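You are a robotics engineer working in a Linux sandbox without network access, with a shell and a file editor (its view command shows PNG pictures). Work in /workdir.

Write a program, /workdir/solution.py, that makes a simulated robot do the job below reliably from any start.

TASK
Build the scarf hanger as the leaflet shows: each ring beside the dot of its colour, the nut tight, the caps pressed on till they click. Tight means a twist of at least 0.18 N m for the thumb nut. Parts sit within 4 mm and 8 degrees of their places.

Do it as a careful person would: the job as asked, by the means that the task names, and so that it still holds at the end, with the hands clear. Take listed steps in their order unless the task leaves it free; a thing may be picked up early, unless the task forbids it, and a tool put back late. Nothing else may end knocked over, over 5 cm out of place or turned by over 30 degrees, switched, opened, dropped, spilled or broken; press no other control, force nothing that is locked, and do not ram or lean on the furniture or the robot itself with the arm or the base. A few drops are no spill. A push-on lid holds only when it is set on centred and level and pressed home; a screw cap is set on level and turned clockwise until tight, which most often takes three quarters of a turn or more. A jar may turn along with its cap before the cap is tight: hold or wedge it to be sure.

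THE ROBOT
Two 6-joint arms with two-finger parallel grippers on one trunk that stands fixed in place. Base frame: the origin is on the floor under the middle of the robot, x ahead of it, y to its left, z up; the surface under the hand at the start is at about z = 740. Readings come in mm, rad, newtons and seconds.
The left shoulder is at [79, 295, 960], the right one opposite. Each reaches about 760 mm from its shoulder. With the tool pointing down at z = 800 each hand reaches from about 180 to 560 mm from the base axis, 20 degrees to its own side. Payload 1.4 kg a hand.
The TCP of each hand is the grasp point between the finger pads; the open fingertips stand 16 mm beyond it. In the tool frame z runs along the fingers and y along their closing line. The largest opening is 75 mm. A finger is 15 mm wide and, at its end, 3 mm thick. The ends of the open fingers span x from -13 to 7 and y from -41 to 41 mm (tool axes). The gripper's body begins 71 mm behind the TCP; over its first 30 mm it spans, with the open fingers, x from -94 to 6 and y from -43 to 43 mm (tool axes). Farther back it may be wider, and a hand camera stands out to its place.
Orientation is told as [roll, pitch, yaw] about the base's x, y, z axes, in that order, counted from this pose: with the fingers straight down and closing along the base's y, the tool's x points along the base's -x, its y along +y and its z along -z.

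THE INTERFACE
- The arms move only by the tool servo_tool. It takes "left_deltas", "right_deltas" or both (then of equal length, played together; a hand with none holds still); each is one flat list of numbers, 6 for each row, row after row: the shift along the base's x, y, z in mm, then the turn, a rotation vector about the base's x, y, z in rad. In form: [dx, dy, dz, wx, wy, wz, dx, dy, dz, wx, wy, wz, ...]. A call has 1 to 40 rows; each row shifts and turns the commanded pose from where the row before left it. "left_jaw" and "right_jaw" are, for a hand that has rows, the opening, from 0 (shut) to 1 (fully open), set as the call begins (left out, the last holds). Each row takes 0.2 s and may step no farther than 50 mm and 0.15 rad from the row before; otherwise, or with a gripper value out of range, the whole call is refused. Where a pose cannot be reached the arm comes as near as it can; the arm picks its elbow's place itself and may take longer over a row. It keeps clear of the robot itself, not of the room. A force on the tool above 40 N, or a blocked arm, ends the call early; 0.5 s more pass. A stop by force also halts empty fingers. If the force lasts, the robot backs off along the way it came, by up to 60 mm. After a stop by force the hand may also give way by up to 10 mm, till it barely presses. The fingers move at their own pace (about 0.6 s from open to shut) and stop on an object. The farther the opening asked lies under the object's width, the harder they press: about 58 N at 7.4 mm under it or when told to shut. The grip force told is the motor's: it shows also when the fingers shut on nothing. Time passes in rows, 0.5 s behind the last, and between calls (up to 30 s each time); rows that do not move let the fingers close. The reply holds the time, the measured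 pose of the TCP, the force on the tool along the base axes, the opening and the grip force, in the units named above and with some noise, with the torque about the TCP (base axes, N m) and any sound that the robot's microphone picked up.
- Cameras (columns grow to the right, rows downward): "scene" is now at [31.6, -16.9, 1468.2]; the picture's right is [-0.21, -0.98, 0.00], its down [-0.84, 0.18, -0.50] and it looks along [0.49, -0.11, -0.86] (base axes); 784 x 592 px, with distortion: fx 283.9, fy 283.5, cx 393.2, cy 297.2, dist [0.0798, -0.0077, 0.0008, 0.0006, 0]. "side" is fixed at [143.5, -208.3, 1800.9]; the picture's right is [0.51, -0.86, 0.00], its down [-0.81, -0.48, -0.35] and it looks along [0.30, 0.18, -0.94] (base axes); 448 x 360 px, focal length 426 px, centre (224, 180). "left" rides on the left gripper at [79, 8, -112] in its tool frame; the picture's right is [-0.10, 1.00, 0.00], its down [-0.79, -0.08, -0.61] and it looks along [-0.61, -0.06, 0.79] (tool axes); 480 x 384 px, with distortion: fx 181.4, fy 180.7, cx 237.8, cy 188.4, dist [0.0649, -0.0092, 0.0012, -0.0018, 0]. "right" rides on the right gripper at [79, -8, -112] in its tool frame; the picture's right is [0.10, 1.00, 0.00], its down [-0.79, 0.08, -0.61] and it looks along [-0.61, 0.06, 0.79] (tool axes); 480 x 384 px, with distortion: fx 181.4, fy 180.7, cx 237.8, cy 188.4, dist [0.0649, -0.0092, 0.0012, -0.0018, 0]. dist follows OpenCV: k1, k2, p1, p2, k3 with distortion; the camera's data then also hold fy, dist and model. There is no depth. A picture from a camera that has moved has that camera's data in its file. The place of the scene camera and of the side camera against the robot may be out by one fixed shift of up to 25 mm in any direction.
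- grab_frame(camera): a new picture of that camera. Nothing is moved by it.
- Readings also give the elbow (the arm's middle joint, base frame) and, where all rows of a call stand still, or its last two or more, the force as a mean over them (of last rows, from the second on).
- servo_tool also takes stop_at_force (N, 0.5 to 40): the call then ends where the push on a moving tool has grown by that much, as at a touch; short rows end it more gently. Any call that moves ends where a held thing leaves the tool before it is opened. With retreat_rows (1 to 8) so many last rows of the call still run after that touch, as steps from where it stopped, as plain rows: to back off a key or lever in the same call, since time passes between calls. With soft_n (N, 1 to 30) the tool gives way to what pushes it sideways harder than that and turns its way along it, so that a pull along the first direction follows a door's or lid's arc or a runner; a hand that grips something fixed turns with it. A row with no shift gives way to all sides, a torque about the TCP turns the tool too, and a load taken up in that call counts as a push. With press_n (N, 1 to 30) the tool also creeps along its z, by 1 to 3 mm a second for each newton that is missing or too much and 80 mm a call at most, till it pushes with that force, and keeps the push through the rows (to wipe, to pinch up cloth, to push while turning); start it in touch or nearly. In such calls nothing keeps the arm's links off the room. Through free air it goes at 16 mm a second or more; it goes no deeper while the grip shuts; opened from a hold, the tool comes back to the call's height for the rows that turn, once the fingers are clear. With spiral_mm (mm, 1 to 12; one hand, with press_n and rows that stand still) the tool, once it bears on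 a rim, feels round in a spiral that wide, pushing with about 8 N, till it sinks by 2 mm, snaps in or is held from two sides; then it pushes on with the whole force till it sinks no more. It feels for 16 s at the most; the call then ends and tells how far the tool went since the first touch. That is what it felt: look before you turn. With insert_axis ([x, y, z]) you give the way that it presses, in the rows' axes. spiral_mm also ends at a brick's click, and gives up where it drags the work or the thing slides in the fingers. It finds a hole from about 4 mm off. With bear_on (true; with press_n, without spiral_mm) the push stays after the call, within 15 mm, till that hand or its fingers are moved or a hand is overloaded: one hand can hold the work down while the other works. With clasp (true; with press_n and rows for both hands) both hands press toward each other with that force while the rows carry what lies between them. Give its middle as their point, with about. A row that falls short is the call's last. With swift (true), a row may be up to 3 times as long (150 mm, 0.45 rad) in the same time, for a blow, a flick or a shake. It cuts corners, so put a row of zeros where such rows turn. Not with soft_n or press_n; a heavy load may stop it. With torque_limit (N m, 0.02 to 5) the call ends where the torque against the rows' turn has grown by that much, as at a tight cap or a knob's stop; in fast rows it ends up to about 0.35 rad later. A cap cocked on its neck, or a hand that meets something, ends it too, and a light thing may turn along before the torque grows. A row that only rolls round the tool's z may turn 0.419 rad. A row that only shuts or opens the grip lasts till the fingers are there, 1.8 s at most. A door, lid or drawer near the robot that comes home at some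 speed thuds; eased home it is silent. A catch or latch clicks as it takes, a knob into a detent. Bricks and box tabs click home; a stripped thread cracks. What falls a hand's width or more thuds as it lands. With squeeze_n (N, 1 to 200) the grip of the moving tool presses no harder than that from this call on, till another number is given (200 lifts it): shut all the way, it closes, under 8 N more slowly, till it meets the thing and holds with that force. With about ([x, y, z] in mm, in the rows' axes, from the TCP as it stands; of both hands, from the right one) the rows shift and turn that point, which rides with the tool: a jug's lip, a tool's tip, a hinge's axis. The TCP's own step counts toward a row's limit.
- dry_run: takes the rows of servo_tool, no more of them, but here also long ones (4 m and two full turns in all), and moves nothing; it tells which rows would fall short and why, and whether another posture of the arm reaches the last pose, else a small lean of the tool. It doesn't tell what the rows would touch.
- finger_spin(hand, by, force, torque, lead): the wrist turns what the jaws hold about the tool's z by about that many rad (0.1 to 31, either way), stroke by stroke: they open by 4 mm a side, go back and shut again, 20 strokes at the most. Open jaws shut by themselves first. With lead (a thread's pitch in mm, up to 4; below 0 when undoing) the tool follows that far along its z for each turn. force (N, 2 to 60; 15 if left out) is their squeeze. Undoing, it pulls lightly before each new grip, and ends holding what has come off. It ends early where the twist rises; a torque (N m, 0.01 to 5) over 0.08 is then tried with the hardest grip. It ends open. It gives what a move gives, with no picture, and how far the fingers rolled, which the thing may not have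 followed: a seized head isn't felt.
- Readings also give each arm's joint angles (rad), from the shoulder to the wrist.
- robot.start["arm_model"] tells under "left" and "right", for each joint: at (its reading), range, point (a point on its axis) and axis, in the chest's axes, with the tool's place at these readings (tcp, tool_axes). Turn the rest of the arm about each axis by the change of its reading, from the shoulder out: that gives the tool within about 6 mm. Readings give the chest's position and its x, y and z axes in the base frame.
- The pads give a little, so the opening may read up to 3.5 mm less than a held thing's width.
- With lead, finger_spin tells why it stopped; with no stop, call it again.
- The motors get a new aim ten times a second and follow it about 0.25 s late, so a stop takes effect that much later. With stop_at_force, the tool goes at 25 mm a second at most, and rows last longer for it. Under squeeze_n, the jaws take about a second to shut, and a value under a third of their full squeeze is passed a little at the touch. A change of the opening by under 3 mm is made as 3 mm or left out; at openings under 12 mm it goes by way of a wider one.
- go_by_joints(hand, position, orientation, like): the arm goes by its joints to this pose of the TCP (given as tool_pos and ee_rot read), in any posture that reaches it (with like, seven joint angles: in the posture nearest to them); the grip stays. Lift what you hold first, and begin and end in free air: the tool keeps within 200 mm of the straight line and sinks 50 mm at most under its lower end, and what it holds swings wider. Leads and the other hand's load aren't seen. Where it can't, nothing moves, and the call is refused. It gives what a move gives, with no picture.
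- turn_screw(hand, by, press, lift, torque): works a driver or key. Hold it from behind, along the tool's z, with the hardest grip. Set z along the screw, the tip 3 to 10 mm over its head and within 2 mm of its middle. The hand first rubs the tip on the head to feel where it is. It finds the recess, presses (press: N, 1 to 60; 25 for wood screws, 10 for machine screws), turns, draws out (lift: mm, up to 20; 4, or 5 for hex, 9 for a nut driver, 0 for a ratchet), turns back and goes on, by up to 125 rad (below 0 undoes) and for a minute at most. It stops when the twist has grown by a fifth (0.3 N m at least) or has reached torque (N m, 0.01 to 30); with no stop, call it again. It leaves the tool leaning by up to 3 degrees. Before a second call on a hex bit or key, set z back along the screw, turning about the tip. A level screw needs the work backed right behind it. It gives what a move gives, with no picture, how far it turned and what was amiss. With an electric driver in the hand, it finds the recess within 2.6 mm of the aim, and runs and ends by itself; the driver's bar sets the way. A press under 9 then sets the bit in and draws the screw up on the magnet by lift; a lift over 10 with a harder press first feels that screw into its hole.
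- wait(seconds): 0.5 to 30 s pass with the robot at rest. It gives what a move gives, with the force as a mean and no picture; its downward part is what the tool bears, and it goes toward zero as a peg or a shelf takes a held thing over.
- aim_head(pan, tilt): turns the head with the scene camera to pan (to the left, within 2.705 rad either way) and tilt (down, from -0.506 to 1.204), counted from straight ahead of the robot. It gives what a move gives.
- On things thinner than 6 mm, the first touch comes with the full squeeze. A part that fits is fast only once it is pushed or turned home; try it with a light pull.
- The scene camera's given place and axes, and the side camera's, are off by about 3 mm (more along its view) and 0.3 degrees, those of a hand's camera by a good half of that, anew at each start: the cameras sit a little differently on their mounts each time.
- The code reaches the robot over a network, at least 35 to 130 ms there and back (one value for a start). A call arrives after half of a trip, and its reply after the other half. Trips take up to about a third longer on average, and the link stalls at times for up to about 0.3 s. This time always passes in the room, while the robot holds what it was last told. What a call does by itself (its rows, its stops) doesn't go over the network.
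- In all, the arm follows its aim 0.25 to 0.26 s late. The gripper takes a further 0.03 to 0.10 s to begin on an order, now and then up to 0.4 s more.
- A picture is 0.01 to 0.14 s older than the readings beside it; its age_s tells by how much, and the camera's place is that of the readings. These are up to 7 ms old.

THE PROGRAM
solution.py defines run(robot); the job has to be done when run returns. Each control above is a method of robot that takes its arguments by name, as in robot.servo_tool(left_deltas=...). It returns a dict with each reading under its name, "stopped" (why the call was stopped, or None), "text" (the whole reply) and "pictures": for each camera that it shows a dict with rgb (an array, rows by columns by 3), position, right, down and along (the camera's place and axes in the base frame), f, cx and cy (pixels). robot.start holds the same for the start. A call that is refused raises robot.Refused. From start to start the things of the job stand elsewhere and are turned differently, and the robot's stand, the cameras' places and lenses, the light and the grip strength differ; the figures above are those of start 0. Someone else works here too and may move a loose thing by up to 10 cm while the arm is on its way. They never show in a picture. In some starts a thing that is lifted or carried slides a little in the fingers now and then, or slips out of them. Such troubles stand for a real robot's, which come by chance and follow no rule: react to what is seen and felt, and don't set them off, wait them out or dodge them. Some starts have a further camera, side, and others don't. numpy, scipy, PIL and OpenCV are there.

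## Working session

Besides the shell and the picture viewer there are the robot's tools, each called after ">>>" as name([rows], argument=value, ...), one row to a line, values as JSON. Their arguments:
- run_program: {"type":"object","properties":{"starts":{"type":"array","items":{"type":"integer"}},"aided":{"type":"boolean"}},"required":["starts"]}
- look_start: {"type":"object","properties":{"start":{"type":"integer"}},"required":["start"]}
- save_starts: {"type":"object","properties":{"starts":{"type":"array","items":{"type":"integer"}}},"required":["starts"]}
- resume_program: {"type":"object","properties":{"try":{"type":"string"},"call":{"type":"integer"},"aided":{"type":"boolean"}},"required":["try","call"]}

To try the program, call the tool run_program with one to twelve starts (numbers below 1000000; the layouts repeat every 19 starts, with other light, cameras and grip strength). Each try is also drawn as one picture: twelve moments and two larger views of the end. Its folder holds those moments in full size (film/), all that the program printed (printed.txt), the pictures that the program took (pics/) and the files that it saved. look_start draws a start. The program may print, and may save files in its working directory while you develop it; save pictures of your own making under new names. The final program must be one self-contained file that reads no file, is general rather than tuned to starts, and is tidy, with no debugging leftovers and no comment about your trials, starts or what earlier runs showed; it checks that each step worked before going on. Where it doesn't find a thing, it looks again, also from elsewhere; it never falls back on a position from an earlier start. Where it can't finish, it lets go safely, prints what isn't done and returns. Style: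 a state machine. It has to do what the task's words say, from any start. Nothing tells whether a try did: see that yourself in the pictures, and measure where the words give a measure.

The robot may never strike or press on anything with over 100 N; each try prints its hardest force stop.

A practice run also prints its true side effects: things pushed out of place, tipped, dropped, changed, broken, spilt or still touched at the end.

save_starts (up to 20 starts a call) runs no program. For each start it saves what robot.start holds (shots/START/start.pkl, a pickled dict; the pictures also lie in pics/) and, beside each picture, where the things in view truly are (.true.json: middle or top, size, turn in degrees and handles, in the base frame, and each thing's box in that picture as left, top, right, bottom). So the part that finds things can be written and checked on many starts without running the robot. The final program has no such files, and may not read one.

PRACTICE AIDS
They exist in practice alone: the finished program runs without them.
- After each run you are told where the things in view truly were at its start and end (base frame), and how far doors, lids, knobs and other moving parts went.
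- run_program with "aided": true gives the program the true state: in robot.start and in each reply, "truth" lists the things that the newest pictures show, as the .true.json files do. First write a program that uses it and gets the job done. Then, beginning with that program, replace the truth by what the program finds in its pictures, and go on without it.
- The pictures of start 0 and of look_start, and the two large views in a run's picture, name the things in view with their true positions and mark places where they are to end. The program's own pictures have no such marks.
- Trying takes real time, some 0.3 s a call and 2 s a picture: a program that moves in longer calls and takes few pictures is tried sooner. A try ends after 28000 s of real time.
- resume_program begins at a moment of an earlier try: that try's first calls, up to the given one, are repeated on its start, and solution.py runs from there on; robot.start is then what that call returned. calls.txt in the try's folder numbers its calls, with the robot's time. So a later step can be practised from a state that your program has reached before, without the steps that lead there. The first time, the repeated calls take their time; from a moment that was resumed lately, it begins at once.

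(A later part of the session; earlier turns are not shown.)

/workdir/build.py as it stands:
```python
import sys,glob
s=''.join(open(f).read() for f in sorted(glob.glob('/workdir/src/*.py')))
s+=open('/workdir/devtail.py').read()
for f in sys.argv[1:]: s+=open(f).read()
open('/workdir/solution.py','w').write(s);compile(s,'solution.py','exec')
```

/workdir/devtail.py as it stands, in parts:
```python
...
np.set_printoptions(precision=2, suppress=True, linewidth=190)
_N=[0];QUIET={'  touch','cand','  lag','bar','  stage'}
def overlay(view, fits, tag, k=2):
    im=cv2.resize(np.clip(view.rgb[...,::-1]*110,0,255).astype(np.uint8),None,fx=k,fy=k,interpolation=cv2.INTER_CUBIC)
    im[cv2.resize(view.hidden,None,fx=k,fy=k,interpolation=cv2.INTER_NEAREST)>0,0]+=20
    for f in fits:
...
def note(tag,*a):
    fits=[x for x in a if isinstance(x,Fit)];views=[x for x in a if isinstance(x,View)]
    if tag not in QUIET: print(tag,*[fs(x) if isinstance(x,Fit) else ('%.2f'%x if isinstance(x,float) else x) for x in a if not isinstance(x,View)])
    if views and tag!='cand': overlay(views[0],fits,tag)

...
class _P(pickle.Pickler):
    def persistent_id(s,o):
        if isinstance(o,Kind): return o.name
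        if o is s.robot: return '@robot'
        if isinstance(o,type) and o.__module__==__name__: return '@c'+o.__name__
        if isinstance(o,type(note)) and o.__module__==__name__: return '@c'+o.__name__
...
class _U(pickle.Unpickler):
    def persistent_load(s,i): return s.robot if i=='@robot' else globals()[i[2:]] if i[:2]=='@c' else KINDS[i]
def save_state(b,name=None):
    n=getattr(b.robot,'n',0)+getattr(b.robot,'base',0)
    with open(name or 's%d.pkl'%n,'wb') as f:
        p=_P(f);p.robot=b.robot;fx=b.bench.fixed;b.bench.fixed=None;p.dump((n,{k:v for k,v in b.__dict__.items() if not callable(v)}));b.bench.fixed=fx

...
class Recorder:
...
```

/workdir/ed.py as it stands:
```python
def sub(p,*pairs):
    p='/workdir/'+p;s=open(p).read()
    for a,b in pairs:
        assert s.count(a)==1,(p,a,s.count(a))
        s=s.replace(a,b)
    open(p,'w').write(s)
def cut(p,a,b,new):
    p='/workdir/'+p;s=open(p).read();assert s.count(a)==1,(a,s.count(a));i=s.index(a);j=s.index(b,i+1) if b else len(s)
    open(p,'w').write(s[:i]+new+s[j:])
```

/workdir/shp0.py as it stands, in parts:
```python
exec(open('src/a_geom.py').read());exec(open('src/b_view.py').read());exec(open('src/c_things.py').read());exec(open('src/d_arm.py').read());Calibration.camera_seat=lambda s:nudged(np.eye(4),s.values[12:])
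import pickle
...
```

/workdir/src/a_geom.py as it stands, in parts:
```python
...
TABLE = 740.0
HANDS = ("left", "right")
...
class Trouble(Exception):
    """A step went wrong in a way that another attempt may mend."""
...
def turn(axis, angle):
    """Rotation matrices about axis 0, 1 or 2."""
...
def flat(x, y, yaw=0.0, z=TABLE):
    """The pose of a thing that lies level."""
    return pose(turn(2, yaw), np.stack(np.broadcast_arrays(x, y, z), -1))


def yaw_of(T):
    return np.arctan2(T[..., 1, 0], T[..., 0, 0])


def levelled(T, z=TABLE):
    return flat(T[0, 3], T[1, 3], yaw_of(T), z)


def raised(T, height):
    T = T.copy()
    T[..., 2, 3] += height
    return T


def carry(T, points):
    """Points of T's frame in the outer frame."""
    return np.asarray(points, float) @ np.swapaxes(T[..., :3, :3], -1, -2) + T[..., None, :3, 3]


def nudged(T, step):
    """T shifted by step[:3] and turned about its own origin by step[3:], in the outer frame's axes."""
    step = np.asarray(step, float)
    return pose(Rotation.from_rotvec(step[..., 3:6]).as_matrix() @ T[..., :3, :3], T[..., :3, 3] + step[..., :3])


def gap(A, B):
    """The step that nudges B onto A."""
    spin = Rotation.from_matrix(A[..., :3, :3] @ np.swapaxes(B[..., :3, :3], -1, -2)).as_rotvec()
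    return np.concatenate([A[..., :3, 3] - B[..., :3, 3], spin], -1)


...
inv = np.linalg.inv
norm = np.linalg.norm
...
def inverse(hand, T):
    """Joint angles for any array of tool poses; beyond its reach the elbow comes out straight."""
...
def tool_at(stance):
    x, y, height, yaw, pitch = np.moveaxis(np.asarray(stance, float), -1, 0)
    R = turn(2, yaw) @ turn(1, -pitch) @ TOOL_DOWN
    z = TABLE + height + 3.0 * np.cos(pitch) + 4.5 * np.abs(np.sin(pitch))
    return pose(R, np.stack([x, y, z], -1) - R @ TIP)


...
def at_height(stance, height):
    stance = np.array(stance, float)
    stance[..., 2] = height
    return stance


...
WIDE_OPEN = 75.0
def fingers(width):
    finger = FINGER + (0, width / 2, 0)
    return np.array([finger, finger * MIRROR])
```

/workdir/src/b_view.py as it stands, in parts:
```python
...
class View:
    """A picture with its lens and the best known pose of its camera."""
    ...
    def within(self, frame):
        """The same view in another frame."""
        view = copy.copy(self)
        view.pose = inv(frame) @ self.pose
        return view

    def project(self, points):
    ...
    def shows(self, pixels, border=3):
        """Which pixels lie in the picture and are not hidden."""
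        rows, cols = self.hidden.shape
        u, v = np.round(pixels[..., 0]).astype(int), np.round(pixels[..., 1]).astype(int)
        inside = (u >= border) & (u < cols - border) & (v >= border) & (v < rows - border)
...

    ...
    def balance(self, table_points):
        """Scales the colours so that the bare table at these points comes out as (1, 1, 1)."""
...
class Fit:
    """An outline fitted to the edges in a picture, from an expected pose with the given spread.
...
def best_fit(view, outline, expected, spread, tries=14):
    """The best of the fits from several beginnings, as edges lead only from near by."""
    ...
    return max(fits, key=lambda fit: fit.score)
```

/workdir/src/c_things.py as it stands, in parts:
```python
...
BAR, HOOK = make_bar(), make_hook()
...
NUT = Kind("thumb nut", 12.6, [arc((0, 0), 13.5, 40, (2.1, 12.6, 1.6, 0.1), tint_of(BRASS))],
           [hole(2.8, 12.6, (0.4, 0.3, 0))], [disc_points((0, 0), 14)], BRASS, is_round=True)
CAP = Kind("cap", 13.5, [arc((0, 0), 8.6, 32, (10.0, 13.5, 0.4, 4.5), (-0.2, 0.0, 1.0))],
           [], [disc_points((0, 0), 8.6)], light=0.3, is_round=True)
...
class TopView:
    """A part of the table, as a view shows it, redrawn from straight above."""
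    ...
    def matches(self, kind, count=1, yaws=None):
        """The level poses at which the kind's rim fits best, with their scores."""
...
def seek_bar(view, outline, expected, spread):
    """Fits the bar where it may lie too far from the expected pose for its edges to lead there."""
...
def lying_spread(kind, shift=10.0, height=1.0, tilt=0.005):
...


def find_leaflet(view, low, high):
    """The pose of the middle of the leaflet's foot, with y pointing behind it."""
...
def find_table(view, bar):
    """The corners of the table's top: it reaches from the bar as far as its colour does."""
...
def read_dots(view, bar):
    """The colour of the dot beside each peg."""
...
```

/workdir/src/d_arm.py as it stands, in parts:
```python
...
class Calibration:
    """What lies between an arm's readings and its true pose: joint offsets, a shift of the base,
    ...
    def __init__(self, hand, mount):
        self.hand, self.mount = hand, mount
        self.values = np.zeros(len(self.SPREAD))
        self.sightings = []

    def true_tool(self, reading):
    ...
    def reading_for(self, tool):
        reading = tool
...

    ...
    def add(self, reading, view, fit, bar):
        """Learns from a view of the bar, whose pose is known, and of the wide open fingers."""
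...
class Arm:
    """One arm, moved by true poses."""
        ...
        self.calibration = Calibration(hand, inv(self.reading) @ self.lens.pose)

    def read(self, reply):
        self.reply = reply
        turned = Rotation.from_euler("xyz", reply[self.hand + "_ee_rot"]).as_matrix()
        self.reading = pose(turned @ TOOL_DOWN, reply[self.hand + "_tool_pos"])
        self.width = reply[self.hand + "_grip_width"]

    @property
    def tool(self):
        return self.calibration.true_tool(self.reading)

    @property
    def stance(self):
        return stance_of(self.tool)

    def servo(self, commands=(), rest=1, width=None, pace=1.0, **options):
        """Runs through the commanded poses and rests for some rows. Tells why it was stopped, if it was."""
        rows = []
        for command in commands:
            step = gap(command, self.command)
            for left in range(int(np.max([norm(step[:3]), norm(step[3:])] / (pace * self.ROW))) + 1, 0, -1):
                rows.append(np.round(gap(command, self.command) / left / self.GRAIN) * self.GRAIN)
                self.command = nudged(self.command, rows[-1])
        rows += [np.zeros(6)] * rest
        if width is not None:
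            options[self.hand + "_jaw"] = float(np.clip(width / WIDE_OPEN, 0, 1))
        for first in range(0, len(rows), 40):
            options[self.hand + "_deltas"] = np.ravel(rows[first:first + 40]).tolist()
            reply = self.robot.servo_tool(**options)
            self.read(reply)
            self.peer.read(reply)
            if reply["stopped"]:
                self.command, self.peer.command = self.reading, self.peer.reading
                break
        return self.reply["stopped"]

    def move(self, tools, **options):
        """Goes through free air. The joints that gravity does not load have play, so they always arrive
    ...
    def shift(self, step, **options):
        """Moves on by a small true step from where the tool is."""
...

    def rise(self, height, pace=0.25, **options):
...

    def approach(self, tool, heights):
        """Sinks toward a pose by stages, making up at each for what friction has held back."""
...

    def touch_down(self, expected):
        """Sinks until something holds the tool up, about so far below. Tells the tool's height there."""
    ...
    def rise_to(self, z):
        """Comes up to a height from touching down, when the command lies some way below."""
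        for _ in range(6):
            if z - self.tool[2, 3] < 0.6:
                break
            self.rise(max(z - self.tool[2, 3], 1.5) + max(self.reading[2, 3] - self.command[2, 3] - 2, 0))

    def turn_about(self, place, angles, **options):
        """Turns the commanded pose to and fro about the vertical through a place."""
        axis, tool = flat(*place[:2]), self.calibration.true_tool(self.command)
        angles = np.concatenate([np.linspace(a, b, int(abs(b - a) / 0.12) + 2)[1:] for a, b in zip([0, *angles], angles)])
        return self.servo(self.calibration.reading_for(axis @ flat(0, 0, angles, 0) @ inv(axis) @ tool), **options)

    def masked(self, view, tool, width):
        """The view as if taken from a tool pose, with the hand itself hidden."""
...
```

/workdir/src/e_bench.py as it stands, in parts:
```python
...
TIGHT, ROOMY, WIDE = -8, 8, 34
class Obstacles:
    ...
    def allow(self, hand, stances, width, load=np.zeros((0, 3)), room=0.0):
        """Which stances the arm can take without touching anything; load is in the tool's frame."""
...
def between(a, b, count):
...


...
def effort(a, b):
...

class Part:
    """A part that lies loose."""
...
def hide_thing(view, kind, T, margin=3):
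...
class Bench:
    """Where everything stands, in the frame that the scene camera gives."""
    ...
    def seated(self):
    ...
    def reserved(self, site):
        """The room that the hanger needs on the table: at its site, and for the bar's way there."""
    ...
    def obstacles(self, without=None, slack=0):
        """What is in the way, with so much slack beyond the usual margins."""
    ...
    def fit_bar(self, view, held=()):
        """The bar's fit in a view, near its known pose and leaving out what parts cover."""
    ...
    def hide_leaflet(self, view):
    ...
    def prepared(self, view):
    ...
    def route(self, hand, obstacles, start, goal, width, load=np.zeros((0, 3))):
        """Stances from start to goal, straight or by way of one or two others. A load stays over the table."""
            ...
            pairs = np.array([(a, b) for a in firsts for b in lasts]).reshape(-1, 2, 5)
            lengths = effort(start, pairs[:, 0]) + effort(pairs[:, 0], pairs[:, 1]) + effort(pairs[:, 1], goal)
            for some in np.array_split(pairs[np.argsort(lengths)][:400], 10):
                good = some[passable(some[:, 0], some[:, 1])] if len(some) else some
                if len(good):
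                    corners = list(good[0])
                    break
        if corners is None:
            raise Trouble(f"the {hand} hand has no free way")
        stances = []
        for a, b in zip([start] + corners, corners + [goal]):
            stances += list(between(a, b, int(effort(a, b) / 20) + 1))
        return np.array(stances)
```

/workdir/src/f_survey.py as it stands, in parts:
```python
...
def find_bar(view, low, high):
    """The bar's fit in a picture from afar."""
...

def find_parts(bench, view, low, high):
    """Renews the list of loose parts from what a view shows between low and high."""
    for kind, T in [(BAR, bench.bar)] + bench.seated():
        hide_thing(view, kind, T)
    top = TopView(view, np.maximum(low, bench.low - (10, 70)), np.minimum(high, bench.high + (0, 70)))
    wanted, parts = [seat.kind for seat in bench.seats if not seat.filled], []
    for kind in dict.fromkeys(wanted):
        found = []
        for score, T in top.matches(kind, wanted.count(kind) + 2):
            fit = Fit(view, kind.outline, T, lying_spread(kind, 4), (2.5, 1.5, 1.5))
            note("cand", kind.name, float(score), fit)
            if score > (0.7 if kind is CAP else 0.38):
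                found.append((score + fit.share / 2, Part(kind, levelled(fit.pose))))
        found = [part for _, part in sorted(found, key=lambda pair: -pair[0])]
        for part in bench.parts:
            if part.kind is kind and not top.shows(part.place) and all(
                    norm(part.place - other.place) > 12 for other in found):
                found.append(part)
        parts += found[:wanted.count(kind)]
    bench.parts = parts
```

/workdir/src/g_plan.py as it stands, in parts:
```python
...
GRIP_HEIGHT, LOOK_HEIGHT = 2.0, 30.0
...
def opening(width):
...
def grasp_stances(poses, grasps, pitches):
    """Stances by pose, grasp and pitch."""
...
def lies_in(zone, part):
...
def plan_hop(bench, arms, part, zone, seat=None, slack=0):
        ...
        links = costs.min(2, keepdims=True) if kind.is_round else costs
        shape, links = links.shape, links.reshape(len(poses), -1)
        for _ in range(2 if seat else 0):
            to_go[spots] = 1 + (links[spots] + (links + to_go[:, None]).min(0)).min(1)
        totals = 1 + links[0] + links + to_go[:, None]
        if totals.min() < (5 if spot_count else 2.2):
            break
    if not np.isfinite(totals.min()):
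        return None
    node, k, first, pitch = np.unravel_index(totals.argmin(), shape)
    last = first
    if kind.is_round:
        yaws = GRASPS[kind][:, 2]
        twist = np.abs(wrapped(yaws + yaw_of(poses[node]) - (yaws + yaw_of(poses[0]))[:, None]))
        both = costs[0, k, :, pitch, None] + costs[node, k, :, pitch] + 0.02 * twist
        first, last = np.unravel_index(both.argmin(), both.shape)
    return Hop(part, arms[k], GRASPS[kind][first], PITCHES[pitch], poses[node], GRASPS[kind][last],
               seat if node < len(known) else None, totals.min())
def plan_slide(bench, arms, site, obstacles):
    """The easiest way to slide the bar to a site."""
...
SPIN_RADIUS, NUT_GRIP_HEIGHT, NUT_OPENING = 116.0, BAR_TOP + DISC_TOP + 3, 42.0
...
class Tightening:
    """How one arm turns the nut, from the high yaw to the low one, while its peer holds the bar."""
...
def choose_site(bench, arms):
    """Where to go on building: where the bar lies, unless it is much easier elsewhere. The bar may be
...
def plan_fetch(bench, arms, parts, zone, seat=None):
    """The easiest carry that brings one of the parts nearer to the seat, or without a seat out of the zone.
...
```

```bash
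cd /workdir && cp src/h_job.py bak/h_job_v1.py && python3 - <<'E'
from ed import *
cut('src/f_survey.py','def find_parts',None,'''def sightings(view, top, kind, count):
    """Up to so many parts of a kind that lie in a top view, the surest first."""
    found = []
    for score, T in top.matches(kind, count + 2):
        fit = Fit(view, kind.outline, T, lying_spread(kind, 4), (2.5, 1.5, 1.5))
        note("cand", kind.name, float(score), fit)
        if score > (0.7 if kind is CAP else 0.38):
            found.append((score + fit.share / 2, Part(kind, levelled(fit.pose))))
    return [part for _, part in sorted(found, key=lambda pair: -pair[0])][:count]


def table_view(bench, view, low=-np.inf, high=np.inf):
    """A top view of the table between low and high, without the hanger."""
    for kind, T in [(BAR, bench.bar)] + bench.seated():
        hide_thing(view, kind, T)
    return TopView(view, np.maximum(low, bench.low - (10, 70)), np.minimum(high, bench.high + (0, 70)))


def find_parts(bench, view):
    """Renews the list of loose parts from a view of the whole table. What it hides stays as it was known."""
    top, wanted, parts = table_view(bench, view), [seat.kind for seat in bench.seats if not seat.filled], []
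    for kind in dict.fromkeys(wanted):
        found = sightings(view, top, kind, wanted.count(kind))
        found += [part for part in bench.parts if part.kind is kind and not top.shows(part.place)
                  and all(norm(part.place - other.place) > 12 for other in found)]
        parts += found[:wanted.count(kind)]
    bench.parts = parts


def outlooks(bench, arm, low, high, marks, slack):
    """Free stances between low and high, and which of the marks the hand's camera shows well from each."""
    stances = np.random.default_rng(0).uniform(low, high, (5000, 5))
    stances = stances[bench.obstacles(slack=slack).allow(arm.hand, stances, WIDE_OPEN, room=0.15)][:400]
    shown = []
    for tool in tool_at(stances):
        view = arm.masked(arm.lens, tool, WIDE_OPEN)
        bench.hide_leaflet(view)
        shown.append(view.shows(view.project(marks), 25) & (norm(marks - view.pose[:3, 3], axis=1) < 300))
    return stances, np.array(shown)


def calibration_stances(bench, arm):
    """Stances as unlike as can be that show much of the bar, the one farthest from the leaflet first."""
    x, y = bench.bar[:2, 3]
    stances, shown = outlooks(bench, arm, (x - 220, y - 280, 55, -2.6, -0.1), (x + 120, y + 280, 120, 2.6, 0.45),
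                              carry(bench.bar, BAR.outline[:, [0, 1, 5]]), WIDE)
    stances = stances[shown.sum(1) >= min(120, np.quantile(shown.sum(1), 0.8))]
    joints = inverse(arm.hand, tool_at(stances)) * [2, 2, 2, 1.5, 2, 0.7]
    chosen = [int(np.argmin(stances[:, 0]))]
    while len(chosen) < 7:
        chosen.append(int(norm(joints[:, None] - joints[chosen], axis=-1).min(1).argmax()))
    tour = [chosen.pop(0)]
    while chosen:
        tour.append(chosen.pop(int(effort(stances[chosen], stances[tour[-1]]).argmin())))
    return stances[tour]
''')
sub('src/d_arm.py',
('''    def turn_about(self''','''    def withdraw(self, height):
        """Rises so far, however hard it has been pressing."""
        self.rise(height + max(self.reading[2, 3] - self.command[2, 3] - 2, 0))

    def turn_about(self'''),
('''            self.rise(max(z - self.tool[2, 3], 1.5) + max(self.reading[2, 3] - self.command[2, 3] - 2, 0))
''','''            self.withdraw(max(z - self.tool[2, 3], 1.5))
'''),
('''    def servo(self''','''    @property
    def push(self):
        """How hard the tool bears down."""
        return self.reply.get(self.hand + "_mean force", self.reply[self.hand + "_ft_force"])[2]

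    @property
    def twist(self):
        """How hard the tool turns clockwise, seen from above."""
        return self.reply[self.hand + "_torque"][2]

    def servo(self'''))
E
cat > src/h_job.py <<'E'


# ---------------------------------------------------------------- the job

PARKED = {"left": np.array([215.0, 520.0, 220.0, 0.6, 0.0]), "right": np.array([215.0, -520.0, 220.0, -0.6, 0.0])}
HEAD_AIMS = ((0.0, 0.95), (-0.15, 0.85), (0.15, 1.05))
SNUG_TWIST, FINAL_TWIST = 0.12, 0.36
PATIENCE = 12


class Hold:
    """A part in a hand. Its grip is its pose in the tool's frame."""

    def __init__(self, arm, kind, grasp, lying, view):
        self.arm, self.kind, self.width = arm, kind, arm.width
        self.pivot = flat(*grasp[:2], 0, 0)
        self.outline = kind.outline - np.r_[grasp[:2], np.zeros(9)]
        self.grip = inv(arm.tool) @ lying
        self.grip[1, 3] -= (self.grip @ self.pivot)[1, 3]
        self.grip = self.fitted(view, [1.8, 0.4, 0.2, 0.003, 0.003, 0.06])

    @property
    def pose(self):
        return self.arm.tool @ self.grip

    def load(self):
        rim = self.kind.rim[::4, :2]
        return carry(self.grip, np.c_[rim, np.zeros(len(rim))])

    def fitted(self, view, spread):
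        """The grip that a view shows. The spread is along the pads, across them and upward."""
        spread = np.array(spread) * [1, 1, 1, 1, 1, 0.01 if self.kind.is_round else 1]
        frame = flat(0, 0, self.arm.stance[3], 0)
        fit = best_fit(view.within(frame), self.outline, inv(frame) @ self.pose @ self.pivot, spread)
        note("grip", fit, view.within(frame), gap(fit.pose, inv(frame) @ self.pose @ self.pivot), self.arm.width)
        return inv(self.arm.tool) @ frame @ fit.pose @ inv(self.pivot)

    def check(self, view):
        """Makes sure that the part has not slid in the fingers."""
        grips = np.array([self.grip, self.fitted(view, [2.0, 0.3, 2.0, 0.006, 0.04, 0.02])])
        before, now = view.project(carry(self.arm.tool @ grips, [[0, 0, self.kind.height]]))[:, 0]
        note("slid", now - before)
        if norm(now - before) > 2:
            raise Trouble(f"the {self.kind.name} has slid in the fingers")


class State(enum.Enum):
    EXPLORE = "find the bar, the table and the leaflet"
    CALIBRATE = "learn where an arm truly is"
    SURVEY = "find the bar and the loose parts again"
    PLAN = "choose the next step"
    SEARCH = "look for a missing part with the hands' cameras"
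    SLIDE = "slide the bar to where there is room"
    PICK = "take a part"
    LAY = "set the part down on the table"
    MOUNT = "put the part on its pin"
    TIGHTEN = "turn the nut tight"
    PRESS = "press a cap home"
    RECOVER = "let go safely after a trouble"
    FINISH = "clear the hands and tell what is not done"
    END = "stop"


class Builder:
    """The state machine. Each state has a method of its name, which gives the next state."""

    def __init__(self, robot):
        self.robot, self.state = robot, State.EXPLORE
        self.arms = left, right = [Arm(robot, hand) for hand in HANDS]
        left.peer, right.peer = right, left
        self.bench = self.hop = self.hold = self.site = None
        self.scene_drop = 0.0
        self.setbacks = 0

    def run(self):
        while self.state is not State.END:
            checkpoint(self)
            try:
                self.state = getattr(self, self.state.name.lower())()
            except (Trouble, self.robot.Refused) as trouble:
                print(f"Trying to {self.state.value}: {trouble}.")
                self.setbacks += 1
                self.state = State.RECOVER if self.setbacks <= PATIENCE else State.FINISH

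    @property
    def seat(self):
        """The first seat whose part is not yet fast."""
        return next((seat for seat in self.bench.seats if not seat.done), None)

    # -------- moving and looking

    def travel(self, arm, goal, width=None, load=np.zeros((0, 3)), slack=0):
        for slack in (slack, TIGHT):
            stances = self.bench.route(arm.hand, self.bench.obstacles(slack=slack), arm.stance, goal,
                                       arm.width if width is None else width, load)
            if stances is not None:
                return arm.move(tool_at(stances), width=width, rest=2)
        raise Trouble(f"the {arm.hand} hand has no free way")

    def park(self):
        for arm in self.arms:
            if effort(arm.stance, PARKED[arm.hand]) > 50:
                self.travel(arm, PARKED[arm.hand])

    def scene(self):
        view = View(self.robot.grab_frame(camera="scene")["pictures"]["scene"])
        view.pose[2, 3] -= self.scene_drop
        return view

    def look(self, arm):
        return self.bench.prepared(arm.look())

    def sight_bar(self, view):
        """The bar's pose as a hand's view shows it."""
        fit = self.bench.fit_bar(view, [(self.hold.kind, self.hold.pose)] if self.hold else [])
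        if fit.share < 0.5:
            raise Trouble("the bar is not where it was")
        self.bench.bar = levelled(fit.pose)
        return fit.pose

    # -------- finding out

    def explore(self):
        for arm in self.arms:
            arm.move(tool_at(between(arm.stance, PARKED[arm.hand], 8)), width=WIDE_OPEN)
        pan, tilt = HEAD_AIMS[self.setbacks % len(HEAD_AIMS)]
        self.robot.aim_head(pan=pan, tilt=tilt)
        view = self.scene()
        x, y = np.meshgrid(np.arange(380, 560, 6), np.arange(-350, 350, 6))
        view.balance(np.c_[x.ravel(), y.ravel(), np.full(x.size, TABLE)])
        fit = find_bar(view, (200, -400), (760, 400))
        self.scene_drop += fit.pose[2, 3] - TABLE
        view.pose[2, 3] -= fit.pose[2, 3] - TABLE
        bar = levelled(fit.pose)
        low, high = find_table(view, bar)
        leaflet = find_leaflet(view, (low[0] + 150, bar[1, 3] - 250), (high[0] - 60, bar[1, 3] + 250))
        colours = read_dots(view, bar)
        if leaflet is None or colours is None:
            raise Trouble("the leaflet or the dots are not in sight")
        self.bench = Bench(bar, colours, low, high, leaflet)
        note("bench", bar[:2, 3], np.degrees(yaw_of(bar)), low, high, leaflet[:2, 3], colours)
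        return State.SURVEY

    def calibrate(self):
        bench, arm = self.bench, next(arm for arm in self.arms if not arm.calibration.done)
        arm.calibration = calibration = Calibration(arm.hand, arm.calibration.mount)
        for stance in calibration_stances(bench, arm):
            known = len(calibration.sightings)
            self.travel(arm, stance, slack=WIDE if known < 2 else 0)
            view = self.look(arm)
            spread = np.array([20, 20, 8, 0.05, 0.05, 0.06]) / (1 + known / 2)
            fit = seek_bar(view, bench.bar_outline, bench.bar, spread)
            note("bar", arm.hand, fit, view)
            if fit.count > 90 and fit.share > 0.65:
                note("calib", calibration.add(arm.reading, view, fit, bench.bar), fit.count)
        self.park()
        moved = gap(bench.fit_bar(bench.prepared(self.scene())).pose, bench.bar)
        if len(calibration.sightings) < 5 or norm(moved * [1, 1, 0, 0, 0, 200]) > 3:
            raise Trouble("the bar has not stayed in sight and in place")
        calibration.done = True
        return State.PLAN

    def survey(self):
        self.park()
        bench, view = self.bench, self.bench.prepared(self.scene())
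        fit = bench.fit_bar(view)
        if fit.share < 0.5:
            fit = find_bar(view, bench.low - 40, bench.high)
        bench.bar = levelled(fit.pose)
        find_parts(bench, view)
        note("survey", view, fit, [part.kind.name[:2] for part in bench.parts])
        return State.PLAN

    def search(self):
        bench, kind = self.bench, self.seat.kind
        marks = bench.bare[::5]
        worth = np.where(bench.prepared(self.scene()).shows(self.scene().project(marks)), 1.0, 5.0)
        views = [outlooks(bench, arm, (*bench.low - 100, 60, -2.2, 0), (*bench.high, 130, 2.2, 0.7), marks, ROOMY)
                 for arm in self.arms]
        for _ in range(10):
            arm, (stances, shown) = max(zip(self.arms, views), key=lambda pair: (pair[1][1] @ worth).max())
            best = np.argmax(shown @ worth)
            worth[shown[best]] *= 0.1
            if effort(arm.peer.stance, PARKED[arm.peer.hand]) > 50:
                self.park()
            self.travel(arm, stances[best], width=WIDE_OPEN)
            view = self.look(arm)
            found = sightings(view, table_view(bench, view, view.pose[:2, 3] - 260, view.pose[:2, 3] + 260), kind, 1)
            note("search", view, stances[best], len(found))
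            if found:
                bench.parts += found
                self.park()
                return State.PLAN
        raise Trouble(f"the {kind.name} is nowhere to be seen")

    def plan(self):
        bench, seat = self.bench, self.seat
        if not all(arm.calibration.done for arm in self.arms):
            return State.CALIBRATE
        if seat is None:
            return State.FINISH
        if seat.filled:
            return State.TIGHTEN if seat.kind is NUT else State.PRESS
        if self.site is None:
            self.site = choose_site(bench, self.arms)
        staying = norm(gap(self.site, bench.bar) * [1, 1, 0, 0, 0, 200]) < 9
        zone = bench.reserved(bench.bar if staying else self.site)
        wanted = [part for part in bench.parts if part.kind is seat.kind]
        in_way = [part for part in bench.parts if lies_in(zone, part) and not (staying and part in wanted)]
        if in_way and not (staying and seat.kind.is_round):
            self.hop = plan_fetch(bench, self.arms, in_way, zone)
        elif not staying:
            return State.SLIDE
        elif not wanted:
            return State.SEARCH
        else:
            self.site = bench.bar
            self.hop = plan_fetch(bench, self.arms, wanted, zone, seat)
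        hop = self.hop
        note("HOP", hop.part.kind.name, hop.arm.hand, hop.grasp, np.degrees(hop.pitch), hop.part.pose[:2, 3], hop.goal[:2, 3], bool(hop.seat), hop.cost)
        return State.PICK

    # -------- handling

    def take(self, hop, kind, lying):
        """Closes the fingers on what lies under them. Tells how high the table is there."""
        arm, tool = hop.arm, tool_at(grasp_stances(lying, hop.grasp[None], [hop.pitch])[0, 0])
        arm.approach(tool, (16, 9, 3))
        floor = arm.touch_down(3 + GRIP_HEIGHT)
        height = arm.stance[2]
        if height > 5:
            raise Trouble(f"a finger has landed on something beside the {kind.name}")
        arm.rise_to(floor + GRIP_HEIGHT)
        arm.servo(width=0, rest=4)
        note("shut", gap(arm.tool, tool)[:2], arm.tool[2, 3] - floor, height, arm.width)
        if not -4.5 < arm.width - hop.grasp[3] < 3:
            raise Trouble(f"the fingers did not close on the {kind.name}")
        return TABLE + height

    def release(self, arm):
        arm.servo(width=arm.width + 14, rest=3)
        self.hold = None
        arm.withdraw(32)

    def slide(self):
        bench = self.bench
        hop = plan_slide(bench, self.arms, self.site, bench.obstacles(BAR))
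        if not np.isfinite(hop.cost):
            self.site = None
            raise Trouble("no hand can take the bar")
        arm, stance = hop.arm, grasp_stances(bench.bar, hop.grasp[None], [hop.pitch])[0, 0]
        self.travel(arm, at_height(stance, LOOK_HEIGHT), width=opening(hop.grasp[3]))
        self.sight_bar(self.look(arm))
        self.take(hop, BAR, bench.bar)
        for _ in range(3):
            self.sight_bar(self.look(arm))
            note("slide", gap(self.site, bench.bar))
            if norm(gap(self.site, bench.bar) * [1, 1, 0, 0, 0, 200]) < 5:
                break
            grip = inv(bench.bar) @ arm.calibration.true_tool(arm.command)
            if arm.servo(arm.calibration.reading_for(slide(bench.bar, self.site) @ grip), pace=0.2, rest=2):
                raise Trouble("the bar does not slide")
            bench.bar = self.site
        self.release(arm)
        return State.SURVEY

    def pick(self):
        hop, part = self.hop, self.hop.part
        arm, kind = hop.arm, part.kind
        stance = grasp_stances(part.pose, hop.grasp[None], [hop.pitch])[0, 0]
        self.travel(arm, at_height(stance, LOOK_HEIGHT), width=opening(hop.grasp[3]))
        view = self.look(arm)
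        fit = best_fit(view, kind.outline, part.pose, lying_spread(kind, 3.5, 1.5), 30)
        note("pick", kind.name, fit, view, gap(fit.pose, part.pose))
        if fit.share < 0.4:
            self.bench.parts.remove(part)
            raise Trouble(f"the {kind.name} is not where it was")
        part.pose = levelled(fit.pose)
        floor = self.take(hop, kind, part.pose)
        sight = carry(fit.pose, [kind.middle])[0] - view.pose[:3, 3]
        lying = nudged(levelled(fit.pose, fit.pose[2, 3]), np.r_[sight / sight[2] * (floor - fit.pose[2, 3]), 0, 0, 0])
        self.bench.parts.remove(part)
        self.hold = Hold(arm, kind, hop.grasp, lying, self.look(arm))
        arm.rise(30)
        return State.MOUNT if hop.seat else State.LAY

    def carry_to(self, lift):
        stance = grasp_stances(self.hop.goal, self.hop.end_grasp[None], [self.hop.pitch])[0, 0]
        self.travel(self.hop.arm, stance + (0, 0, lift, 0, 0), load=self.hold.load())

    def lay(self):
        hold, arm = self.hold, self.hold.arm
        self.carry_to(26)
        arm.touch_down(hold.pose[2, 3] - TABLE - 2)
        arm.rise_to(arm.tool[2, 3] + 0.7)
        self.bench.parts.append(Part(hold.kind, levelled(hold.pose)))
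        self.release(arm)
        return State.SURVEY

    # -------- mounting

    def sight_seat(self):
        """Where the held part has to go, by a new picture of it and of the bar."""
        hold, view = self.hold, self.look(self.hold.arm)
        hold.check(view)
        bar = self.sight_bar(view)
        x, y, z = (bar @ self.seat.pose)[:3, 3]
        goal = flat(x, y, yaw_of(hold.pose if hold.kind.is_round else bar), z)
        note("sight", gap(hold.pose, goal)[:3], np.degrees(gap(hold.pose, goal)[3:]))
        return goal

    def hover(self, offset):
        """Brings the held part's hole just over its pin, and tells where its seat is."""
        hold, arm = self.hold, self.hold.arm
        for stage in range(6):
            goal = self.sight_seat()
            miss = gap(raised(goal, self.seat.lift + 2), hold.pose)[:3] + np.r_[offset, 0]
            if norm(miss[:2]) < 0.35 + 0.1 * stage and miss[2] > -1.5:
                break
            arm.shift(np.r_[0.8 * miss[:2], min(miss[2], 0) * (0.6 if miss[2] < -3 else 1), 0, 0, 0], pace=0.1)
        return goal

    def thread(self):
        """Puts the held part's hole over its pin, trying again where it lands on the pin's tip."""
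        hold, arm, lift = self.hold, self.hold.arm, self.seat.lift
        arm.move([raised(self.sight_seat() @ inv(hold.grip), lift + 7)])
        for attempt in range(12):
            goal = self.hover(0.4 * np.sqrt(max(attempt - 1, 0)) * turn(2, 2.4 * attempt)[:2, 0])

            def depth():
                return goal[2, 3] + lift - hold.pose[2, 3]

            arm.rise(depth() - 7, pace=0.06, rest=2)
            note("SUNK", attempt, depth(), gap(hold.pose, goal)[:2], arm.push)
            if depth() < 3 and hold.kind.is_round:
                arm.turn_about(hold.pose[:3, 3], [0.2, -0.2, 0], rest=2)
                note("TWISTED", depth(), gap(hold.pose, goal)[:2], arm.push)
            if depth() > 3:
                return goal
            arm.rise_to(arm.tool[2, 3] + 3)
        raise Trouble(f"the {hold.kind.name} does not go on its pin")

    def mount(self):
        hold, arm, seat = self.hold, self.hold.arm, self.seat
        self.carry_to(seat.lift + 12)
        goal = self.thread()
        if seat.kind is CAP:
            return cap_experiment(self, goal)
        if seat.kind is not NUT:
            arm.touch_down(hold.pose[2, 3] - goal[2, 3])
            note("DOWN", gap(hold.pose, goal), arm.push)
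            if hold.pose[2, 3] - goal[2, 3] > 2:
                arm.turn_about(goal[:3, 3], [0.1, -0.1, 0], rest=2)
                arm.touch_down(0)
                note("DOWN2", gap(hold.pose, goal), arm.push)
            if hold.pose[2, 3] - goal[2, 3] > 2:
                raise Trouble(f"the {seat.kind.name} does not sink into its seat")
        arm.rise_to(arm.tool[2, 3] + 0.7)
        self.release(arm)
        seat.filled = True
        view = self.look(arm)
        bar = self.sight_bar(view)
        fit = best_fit(view, seat.kind.outline, bar @ seat.pose, np.array([0.5, 0.5, 3, 0.04, 0.04, 0.04]))
        note("SEATED", seat.kind.name, fit, view, gap(inv(bar) @ fit.pose, seat.pose))
        seat.done = seat.kind not in (NUT, CAP)
        self.setbacks = 0
        return State.SURVEY

    def tighten(self):
        bench = self.bench
        plan = min((Tightening(arm, bench.bar, bench.obstacles()) for arm in self.arms), key=lambda plan: plan.cost)
        if not np.isfinite(plan.cost):
            raise Trouble("the nut is out of reach")
        arm, helper, idle, snug = plan.arm, plan.arm.peer, [], False
        self.travel(helper, at_height(plan.steady, 40), width=0)
        helper.approach(tool_at(plan.steady), (14, 4))
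        helper.touch_down(8)
        helper.rise(-7)
        self.travel(arm, np.r_[plan.stud[:2], 55, plan.high, 0], width=NUT_OPENING)
        for _ in range(int(80 / (plan.high - plan.low))):
            x, y, z = (self.sight_bar(self.look(arm)) @ self.seat.pose)[:3, 3]
            arm.servo([arm.calibration.reading_for(tool_at([x, y, z - TABLE + 3, plan.high, 0]))], pace=0.2)
            arm.servo(width=0, rest=4)
            if not 22 < arm.width < 31:
                raise Trouble("the fingers did not close on the nut")
            if not snug:
                snug = bool(arm.turn_about((x, y), [plan.low - plan.high], rest=2, torque_limit=SNUG_TWIST))
                if snug:
                    helper.rise(-12)
                else:
                    idle.append(arm.twist)
            note("stroke", arm.stance, arm.twist, helper.push, snug)
            while snug and arm.stance[3] > plan.low + 0.1 and not self.seat.done:
                arm.turn_about(arm.stance, [-0.07], rest=3)
                note("twist", arm.stance[3], arm.twist, helper.push)
                self.seat.done = arm.twist - np.median(idle or [0.05]) > FINAL_TWIST
            arm.servo([arm.reading], pace=0.1)
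            arm.servo(width=NUT_OPENING, rest=3)
            if self.seat.done:
                arm.withdraw(32)
                helper.withdraw(32)
                self.site, self.setbacks = None, 0
                return State.SURVEY
            arm.turn_about(arm.stance, [plan.high - arm.stance[3]], rest=2)
        raise Trouble("the nut does not come tight")

    # -------- troubles and the end

    def recover(self):
        if self.bench is None:
            return State.EXPLORE
        if self.hold and self.hold.arm.width > self.hold.width / 2:
            hop, arm = self.hop, self.hold.arm
            arm.withdraw(max(TABLE + 45 - self.hold.pose[2, 3], 0))
            if hop.seat:
                hop.goal, hop.end_grasp, hop.seat = hop.part.pose, hop.grasp, None
            return State.LAY
        self.hold = None
        for arm in self.arms:
            if arm.stance[2] < 25:
                self.release(arm)
        return State.SURVEY

    def finish(self):
        self.state = State.END
        self.park()
        missing = [seat.kind.name for seat in self.bench.seats if not seat.done]
        print("Not done: " + ", ".join(missing) + "." if missing else "The hanger is built.")
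        return State.END
E
python3 - <<'E'
from ed import *
sub('src/e_bench.py',('''            raise Trouble(f"the {hand} hand has no free way")
''','''            return None
'''))
sub('src/d_arm.py',("        self.sightings = []\n","        self.sightings, self.done = [], False\n"))
sub('devtail.py',("if isinstance(o,Kind): return o.name","if isinstance(o,Kind): return o.name\n        if isinstance(o,State): return '@s'+o.name"),
("else globals()[i[2:]] if","else State[i[2:]] if i[:2]=='@s' else globals()[i[2:]] if"),
("QUIET={'  touch','cand','  lag','bar','  stage'}","QUIET={'  touch','cand','  lag','bar','  stage'}\ndef checkpoint(b):\n    if b.bench: save_state(b)\n    print('==',getattr(b.robot,'n',0)+getattr(b.robot,'base',0),b.state.name,'%.0fs'%b.arms[0].reply['time'])"))
E
cat > xa.py <<'E'
def cap_experiment(b,goal): return State.END
def run(robot):
    Builder(Recorder(robot)).run()
E
python3 build.py xa.py
```

```text
(no output)
```

>>> run_program(starts=[4,7])

```text
start 4: the program did not end by itself; ended at 24889 s after 28858 calls; force stops 1, the hardest at 40 N; side effects: hanger bar is still touched; hanger nut is still touched; picture: runs/024_start4/film.png
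truly, at the start (base frame, mm): hanger bar middle [300.0, 2.0, 755.0], turned -90.0 degrees; hanger ring middle [409.0, -441.0, 746.0], turned -98.0 degrees; hanger ring middle [514.0, -327.0, 746.0], turned -66.0 degrees; hanger ring middle [307.0, -310.0, 746.0], turned 8.0 degrees; hanger ring middle [241.0, -430.0, 746.0], turned -9.0 degrees; hanger ring middle [401.0, -306.0, 746.0], turned 173.0 degrees; hanger hook middle [483.0, 387.0, 746.0], turned -67.0 degrees; clamp disc middle [485.0, 269.0, 744.0], turned -32.0 degrees; thumb nut middle [410.0, 89.0, 746.0], turned 44.0 degrees; ring cap middle [310.0, 300.0, 747.0], turned -158.0 degrees; ring cap middle [250.0, 280.0, 747.0], turned -122.0 degrees; ring cap middle [262.0, 357.0, 747.0], turned 88.0 degrees; ring cap middle [370.0, 230.0, 747.0], turned -27.0 degrees; ring cap middle [349.0, 353.0, 747.0], turned 45.0 degrees; rolled undercap middle [110.0, -625.0, 775.0], turned -90.0 degrees; leaflet middle [528.0, 2.0, 888.0], turned -90.0 degrees
truly, at the end (base frame, mm): hanger bar middle [191.0, 41.0, 770.0], turned -130.0 degrees; hanger ring middle [409.0, -441.0, 746.0], turned -98.0 degrees; hanger ring middle [514.0, -327.0, 746.0], turned -66.0 degrees; hanger ring middle [307.0, -310.0, 746.0], turned 8.0 degrees; hanger ring middle [241.0, -430.0, 746.0], turned -9.0 degrees; hanger ring middle [401.0, -306.0, 746.0], turned 173.0 degrees; hanger hook middle [240.0, 3.0, 768.0], turned -127.0 degrees; clamp disc middle [205.0, 29.0, 772.0], turned 147.0 degrees; thumb nut middle [204.0, 31.0, 783.0], turned -46.0 degrees; ring cap middle [310.0, 300.0, 747.0], turned -158.0 degrees; ring cap middle [250.0, 280.0, 747.0], turned -122.0 degrees; ring cap middle [262.0, 357.0,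 747.0], turned 88.0 degrees; ring cap middle [370.0, 230.0, 747.0], turned -27.0 degrees; ring cap middle [349.0, 353.0, 747.0], turned 45.0 degrees; leaflet middle [528.0, 2.0, 888.0], turned -90.0 degrees; red tape gun middle [124.0, 584.0, 769.0], turned 10.0 degrees
ist 1.16 0.08 0.90
twist 1.16 0.07 0.40
twist 1.16 0.02 1.90
twist 1.16 0.02 0.80
twist 1.16 0.06 1.30
twist 1.16 0.06 1.80
twist 1.16 0.04 1.20
twist 1.16 0.00 1.00
twist 1.16 0.09 1.30
twist 1.16 0.05 0.40
twist 1.16 0.05 0.50
twist 1.16 0.03 1.20
twist 1.16 0.09 1.30
twist 1.16 0.05 1.10
twist 1.16 0.03 0.10
twist 1.16 0.03 1.10
twist 1.16 0.07 0.30
twist 1.16 0.06 1.10
twist 1.16 0.02 0.90
twist 1.16 0.03 -0.20
twist 1.16 0.05 1.40
twist 1.16 0.07 0.40
twist 1.16 0.06 1.00
twist 1.16 0.05 1.30
twist 1.16 0.02 0.90
twist 1.16 0.06 0.10
twist 1.16 0.05 0.00
twist 1.16 0.03 0.30
twist 1.16 0.05 0.60
twist 1.16 0.04 1.10
twist 1.16 0.04 0.80
twist 1.16 0.05 0.30
twist 1.16 0.05 0.30
twist 1.16 0.06 0.10
twist 1.16 0.03 1.00
twist 1.16 0.06 1.20
twist 1.16 0.04 1.10
twist 1.16 0.08 1.20
twist 1.16 -0.01 0.80
twist 1.16 0.06 0.80
twist 1.16 0.07 0.60
twist 1.16 0.04 0.70
twist 1.16 0.05 -0.20
twist 1.16 0.03 0.30
twist 1.16 0.04 1.10
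twist 1.16 0.02 1.10
twist 1.16 0.05 0.70
twist 1.16 0.04 0.50
twist 1.16 0.06 0.60
twist 1.16 0.04 0.10
twist 1.16 0.05 1.30
twist 1.16 0.06 1.40
twist 1.16 0.05 1.40
twist 1.16 0.07 0.60
twist 1.16 0.04 0.50
twist 1.16 0.05 0.60
twist 1.16 0.05 1.60
twist 1.16 0.09 1.60
twist 1.16 0.05 1.10
twist 1.16 0.02 0.80
twist 1.16 0.07 0.40
twist 1.16 0.04 1.30
twist 1.16 0.05 1.20
twist 1.16 0.09 0.60
twist 1.16 0.07 1.10
twist 1.16 0.03 0.70
twist 1.16 0.05 1.60
twist 1.16 0.05 0.70
twist 1.16 0.07 1.10
twist 1.16 0.05 2.20
twist 1.16 0.04 1.30
twist 1.16 0.06 1.50
twist 1.16 0.02 0.80
twist 1.16 0.02 0.60
twist 1.16 0.02 1.50
twist 1.16 0.02 0.00
twist 1.16 0.03 0.20
twist 1.16 0.06 0.60
twist 1.16 0.04 1.00
twist 1.16 0.02 1.10
twist 1.16 0.05 0.70
twist 1.16 0.05 1.80
twist 1.16 0.06 1.30
twist 1.16 0.03 0.70
twist 1.16 0.04 1.60
twist 1.16 0.07 0.70
twist 1.16 0.02 0.00
twist 1.16 0.09 0.30
twist 1.16 0.07 0.80
twist 1.16 0.03 1.40
twist 1.16 0.07 1.30
twist 1.16 0.05 1.10
twist 1.16 0.05 1.30
twist 1.16 0.02 1.40
twist 1.16 0.05 1.00
twist 1.16 0.07 0.40
twist 1.16 0.04 0.60
twist 1.16 0.06 1.30
twist 1.16 0.02 1.00
twist 1.16 0.03 0.90
twist 1.16 0.04 1.50
twist 1.16 0.08 1.20
twist 1.16 0.02 1.00
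twist 1.16 0.01 1.00
twist 1.16 0.02 1.30
twist 1.16 0.04 0.40
twist 1.16 0.07 0.90
twist 1.16 0.05 0.50
twist 1.16 0.03 0.30
twist 1.16 0.01 1.10
twist 1.16 0.06 1.10
twist 1.16 0.08 1.30
twist 1.16 0.01 0.90
twist 1.16 0.00 1.20
twist 1.16 0.05 0.80
twist 1.16 0.06 1.30
twist 1.16 0.06 1.10
twist 1.16 0.07 0.90
twist 1.16 0.06 0.70

start 7: the program ran to its end; ended at 685 s after 358 calls; force stops 0; side effects: hanger hook is still touched; picture: runs/024_start7/film.png
truly, at the start (base frame, mm): hanger bar middle [344.0, 26.0, 755.0], turned -98.0 degrees; hanger ring middle [560.0, -399.0, 746.0], turned -101.0 degrees; hanger ring middle [581.0, -287.0, 746.0], turned -105.0 degrees; hanger ring middle [355.0, -264.0, 746.0], turned -35.0 degrees; hanger ring middle [376.0, -418.0, 746.0], turned 62.0 degrees; hanger ring middle [456.0, -161.0, 746.0], turned 3.0 degrees; hanger hook middle [536.0, 343.0, 746.0], turned -49.0 degrees; clamp disc middle [487.0, 216.0, 744.0], turned -70.0 degrees; thumb nut middle [473.0, 145.0, 746.0], turned 146.0 degrees; ring cap middle [337.0, 296.0, 747.0], turned 154.0 degrees; ring cap middle [448.0, 279.0, 747.0], turned 71.0 degrees; ring cap middle [293.0, 323.0, 747.0], turned 62.0 degrees; ring cap middle [341.0, 257.0, 747.0], turned 67.0 degrees; ring cap middle [396.0, 399.0, 747.0], turned -127.0 degrees; lip balm middle [240.0, -625.0, 772.0], turned -90.0 degrees; scarf slide middle [275.0, -700.0, 750.0], turned -90.0 degrees
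truly, at the end (base frame, mm): hanger bar middle [362.0, 23.0, 755.0], turned -91.0 degrees; hanger ring middle [560.0, -399.0, 746.0], turned -101.0 degrees; hanger ring middle [581.0, -287.0, 746.0], turned -105.0 degrees; hanger ring middle [355.0, -264.0, 746.0], turned -35.0 degrees; hanger ring middle [376.0, -418.0, 746.0], turned 62.0 degrees; hanger ring middle [456.0, -161.0, 746.0], turned 3.0 degrees; hanger hook middle [193.0, 534.0, 965.0], turned -44.0 degrees; clamp disc middle [487.0, 216.0, 744.0], turned -70.0 degrees; thumb nut middle [473.0, 145.0, 746.0], turned 146.0 degrees; ring cap middle [337.0, 296.0, 747.0], turned 154.0 degrees; ring cap middle [448.0, 279.0, 747.0], turned 71.0 degrees; ring cap middle [293.0, 323.0, 747.0], turned 62.0 degrees; ring cap middle [341.0, 257.0, 747.0], turned 67.0 degrees; ring cap middle [396.0, 399.0, 747.0], turned -127.0 degrees; red tape gun middle [174.0, 584.0, 769.0], turned 10.0 degrees; lip balm middle [240.0, -625.0, 772.0], turned -90.0 degrees
truly, parts that move: brown carton right top flap turns from 90 (shut) to 0 (open) degrees: -0 at the start, -0 to -0 on the way, -0 at the end
ey n213/0.74 p[354.51   9.11 739.68] r[  0.21  -0.06 -90.65] sw-0.12 ['ho', 'cl', 'th', 'pi', 'or', 'gr', 'bl', 'pu', 'ca', 'ca', 'ca', 'ca', 'ca']
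== 284 PLAN 549s
HOP hook left [24.32 63.71  1.4   7.8 ] 8.00 [401.16 345.3 ] [372.76   8.9 ] True 1.17
== 284 PICK 549s
pick hook n91/0.72 p[401.61 350.35 736.77] r[ -0.61  -0.04 -71.23] sw-0.06 [ 0.45  5.05 -3.23 -0.    0.01 -0.  ]
shut [-1.71 -0.46] 3.09 -3.52 8.70
grip n59/0.61 p[518.19 272.35 736.63] r[  0.     0.05 -78.8 ] sw0.02 [ 1.22 -0.45  0.15  0.    0.    0.02] 8.70
== 299 MOUNT 570s
grip n56/0.62 p[437.76  61.77 775.38] r[  0.21   0.21 -79.06] sw0.09 [ 0.97  0.04 -0.47  0.    0.02 -0.  ] 8.70
slid [0.8  2.76]
Trying to put the part on its pin: the hook has slid in the fingers.
== 301 RECOVER 576s
== 302 LAY 578s
== 311 SURVEY 595s
survey n212/0.74 p[354.61   9.05 739.38] r[  0.2   -0.06 -90.65] sw-0.12 ['ho', 'cl', 'th', 'pi', 'or', 'gr', 'bl', 'pu', 'ca', 'ca', 'ca', 'ca', 'ca']
== 313 PLAN 600s
HOP hook left [24.32 63.71  1.4   7.8 ] 8.00 [403.08 345.58] [372.86   8.85] True 1.17
== 313 PICK 600s
pick hook n94/0.74 p[403.69 350.7  736.61] r[ -0.63  -0.01 -71.31] sw-0.02 [ 0.61  5.12 -3.39 -0.    0.01 -0.  ]
shut [-1.32 -0.57] 3.53 -3.18 8.40
grip n71/0.72 p[519.35 270.67 736.8 ] r[ -0.07   0.05 -79.82] sw-0.03 [-0.07 -0.77 -0.02  0.    0.    0.01] 8.40
== 328 MOUNT 622s
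grip n63/0.67 p[434.9   60.61 772.55] r[ -0.98   0.21 -80.03] sw-0.14 [ 0.47 -0.03 -0.07  0.    0.03 -0.  ] 8.40
slid [0.63 2.99]
Trying to put the part on its pin: the hook has slid in the fingers.
== 330 RECOVER 628s
== 331 LAY 630s
== 339 SURVEY 646s
survey n212/0.74 p[354.46   9.16 739.76] r[  0.19  -0.07 -90.64] sw-0.12 ['ho', 'cl', 'th', 'pi', 'or', 'gr', 'bl', 'pu', 'ca', 'ca', 'ca', 'ca', 'ca']
== 341 PLAN 651s
HOP hook left [24.32 63.71  1.4   7.8 ] 8.00 [405.86 344.73] [372.7    8.96] True 1.17
== 341 PICK 651s
pick hook n93/0.73 p[406.16 349.75 736.58] r[ -0.52   0.08 -70.97] sw-0.03 [ 0.3   5.02 -3.42 -0.    0.01 -0.  ]
shut [-2.04 -0.46] 2.25 -3.14 8.70
grip n58/0.60 p[524.24 266.7  736.72] r[ -0.22  -0.05 -78.67] sw-0.03 [ 0.79 -0.84 -0.14 -0.    0.    0.03] 8.70
== 355 MOUNT 671s
grip n61/0.65 p[435.38  61.04 773.44] r[ -0.99   0.44 -78.81] sw-0.09 [ 0.1   0.02 -0.04  0.    0.03 -0.  ] 8.40
slid [0.47 2.04]
Trying to put the part on its pin: the hook has slid in the fingers.
== 357 FINISH 677s
Not done: hook, clamp disc, thumb nut, pink ring, orange ring, green ring, blue ring, purple ring, cap, cap, cap, cap, cap.
```

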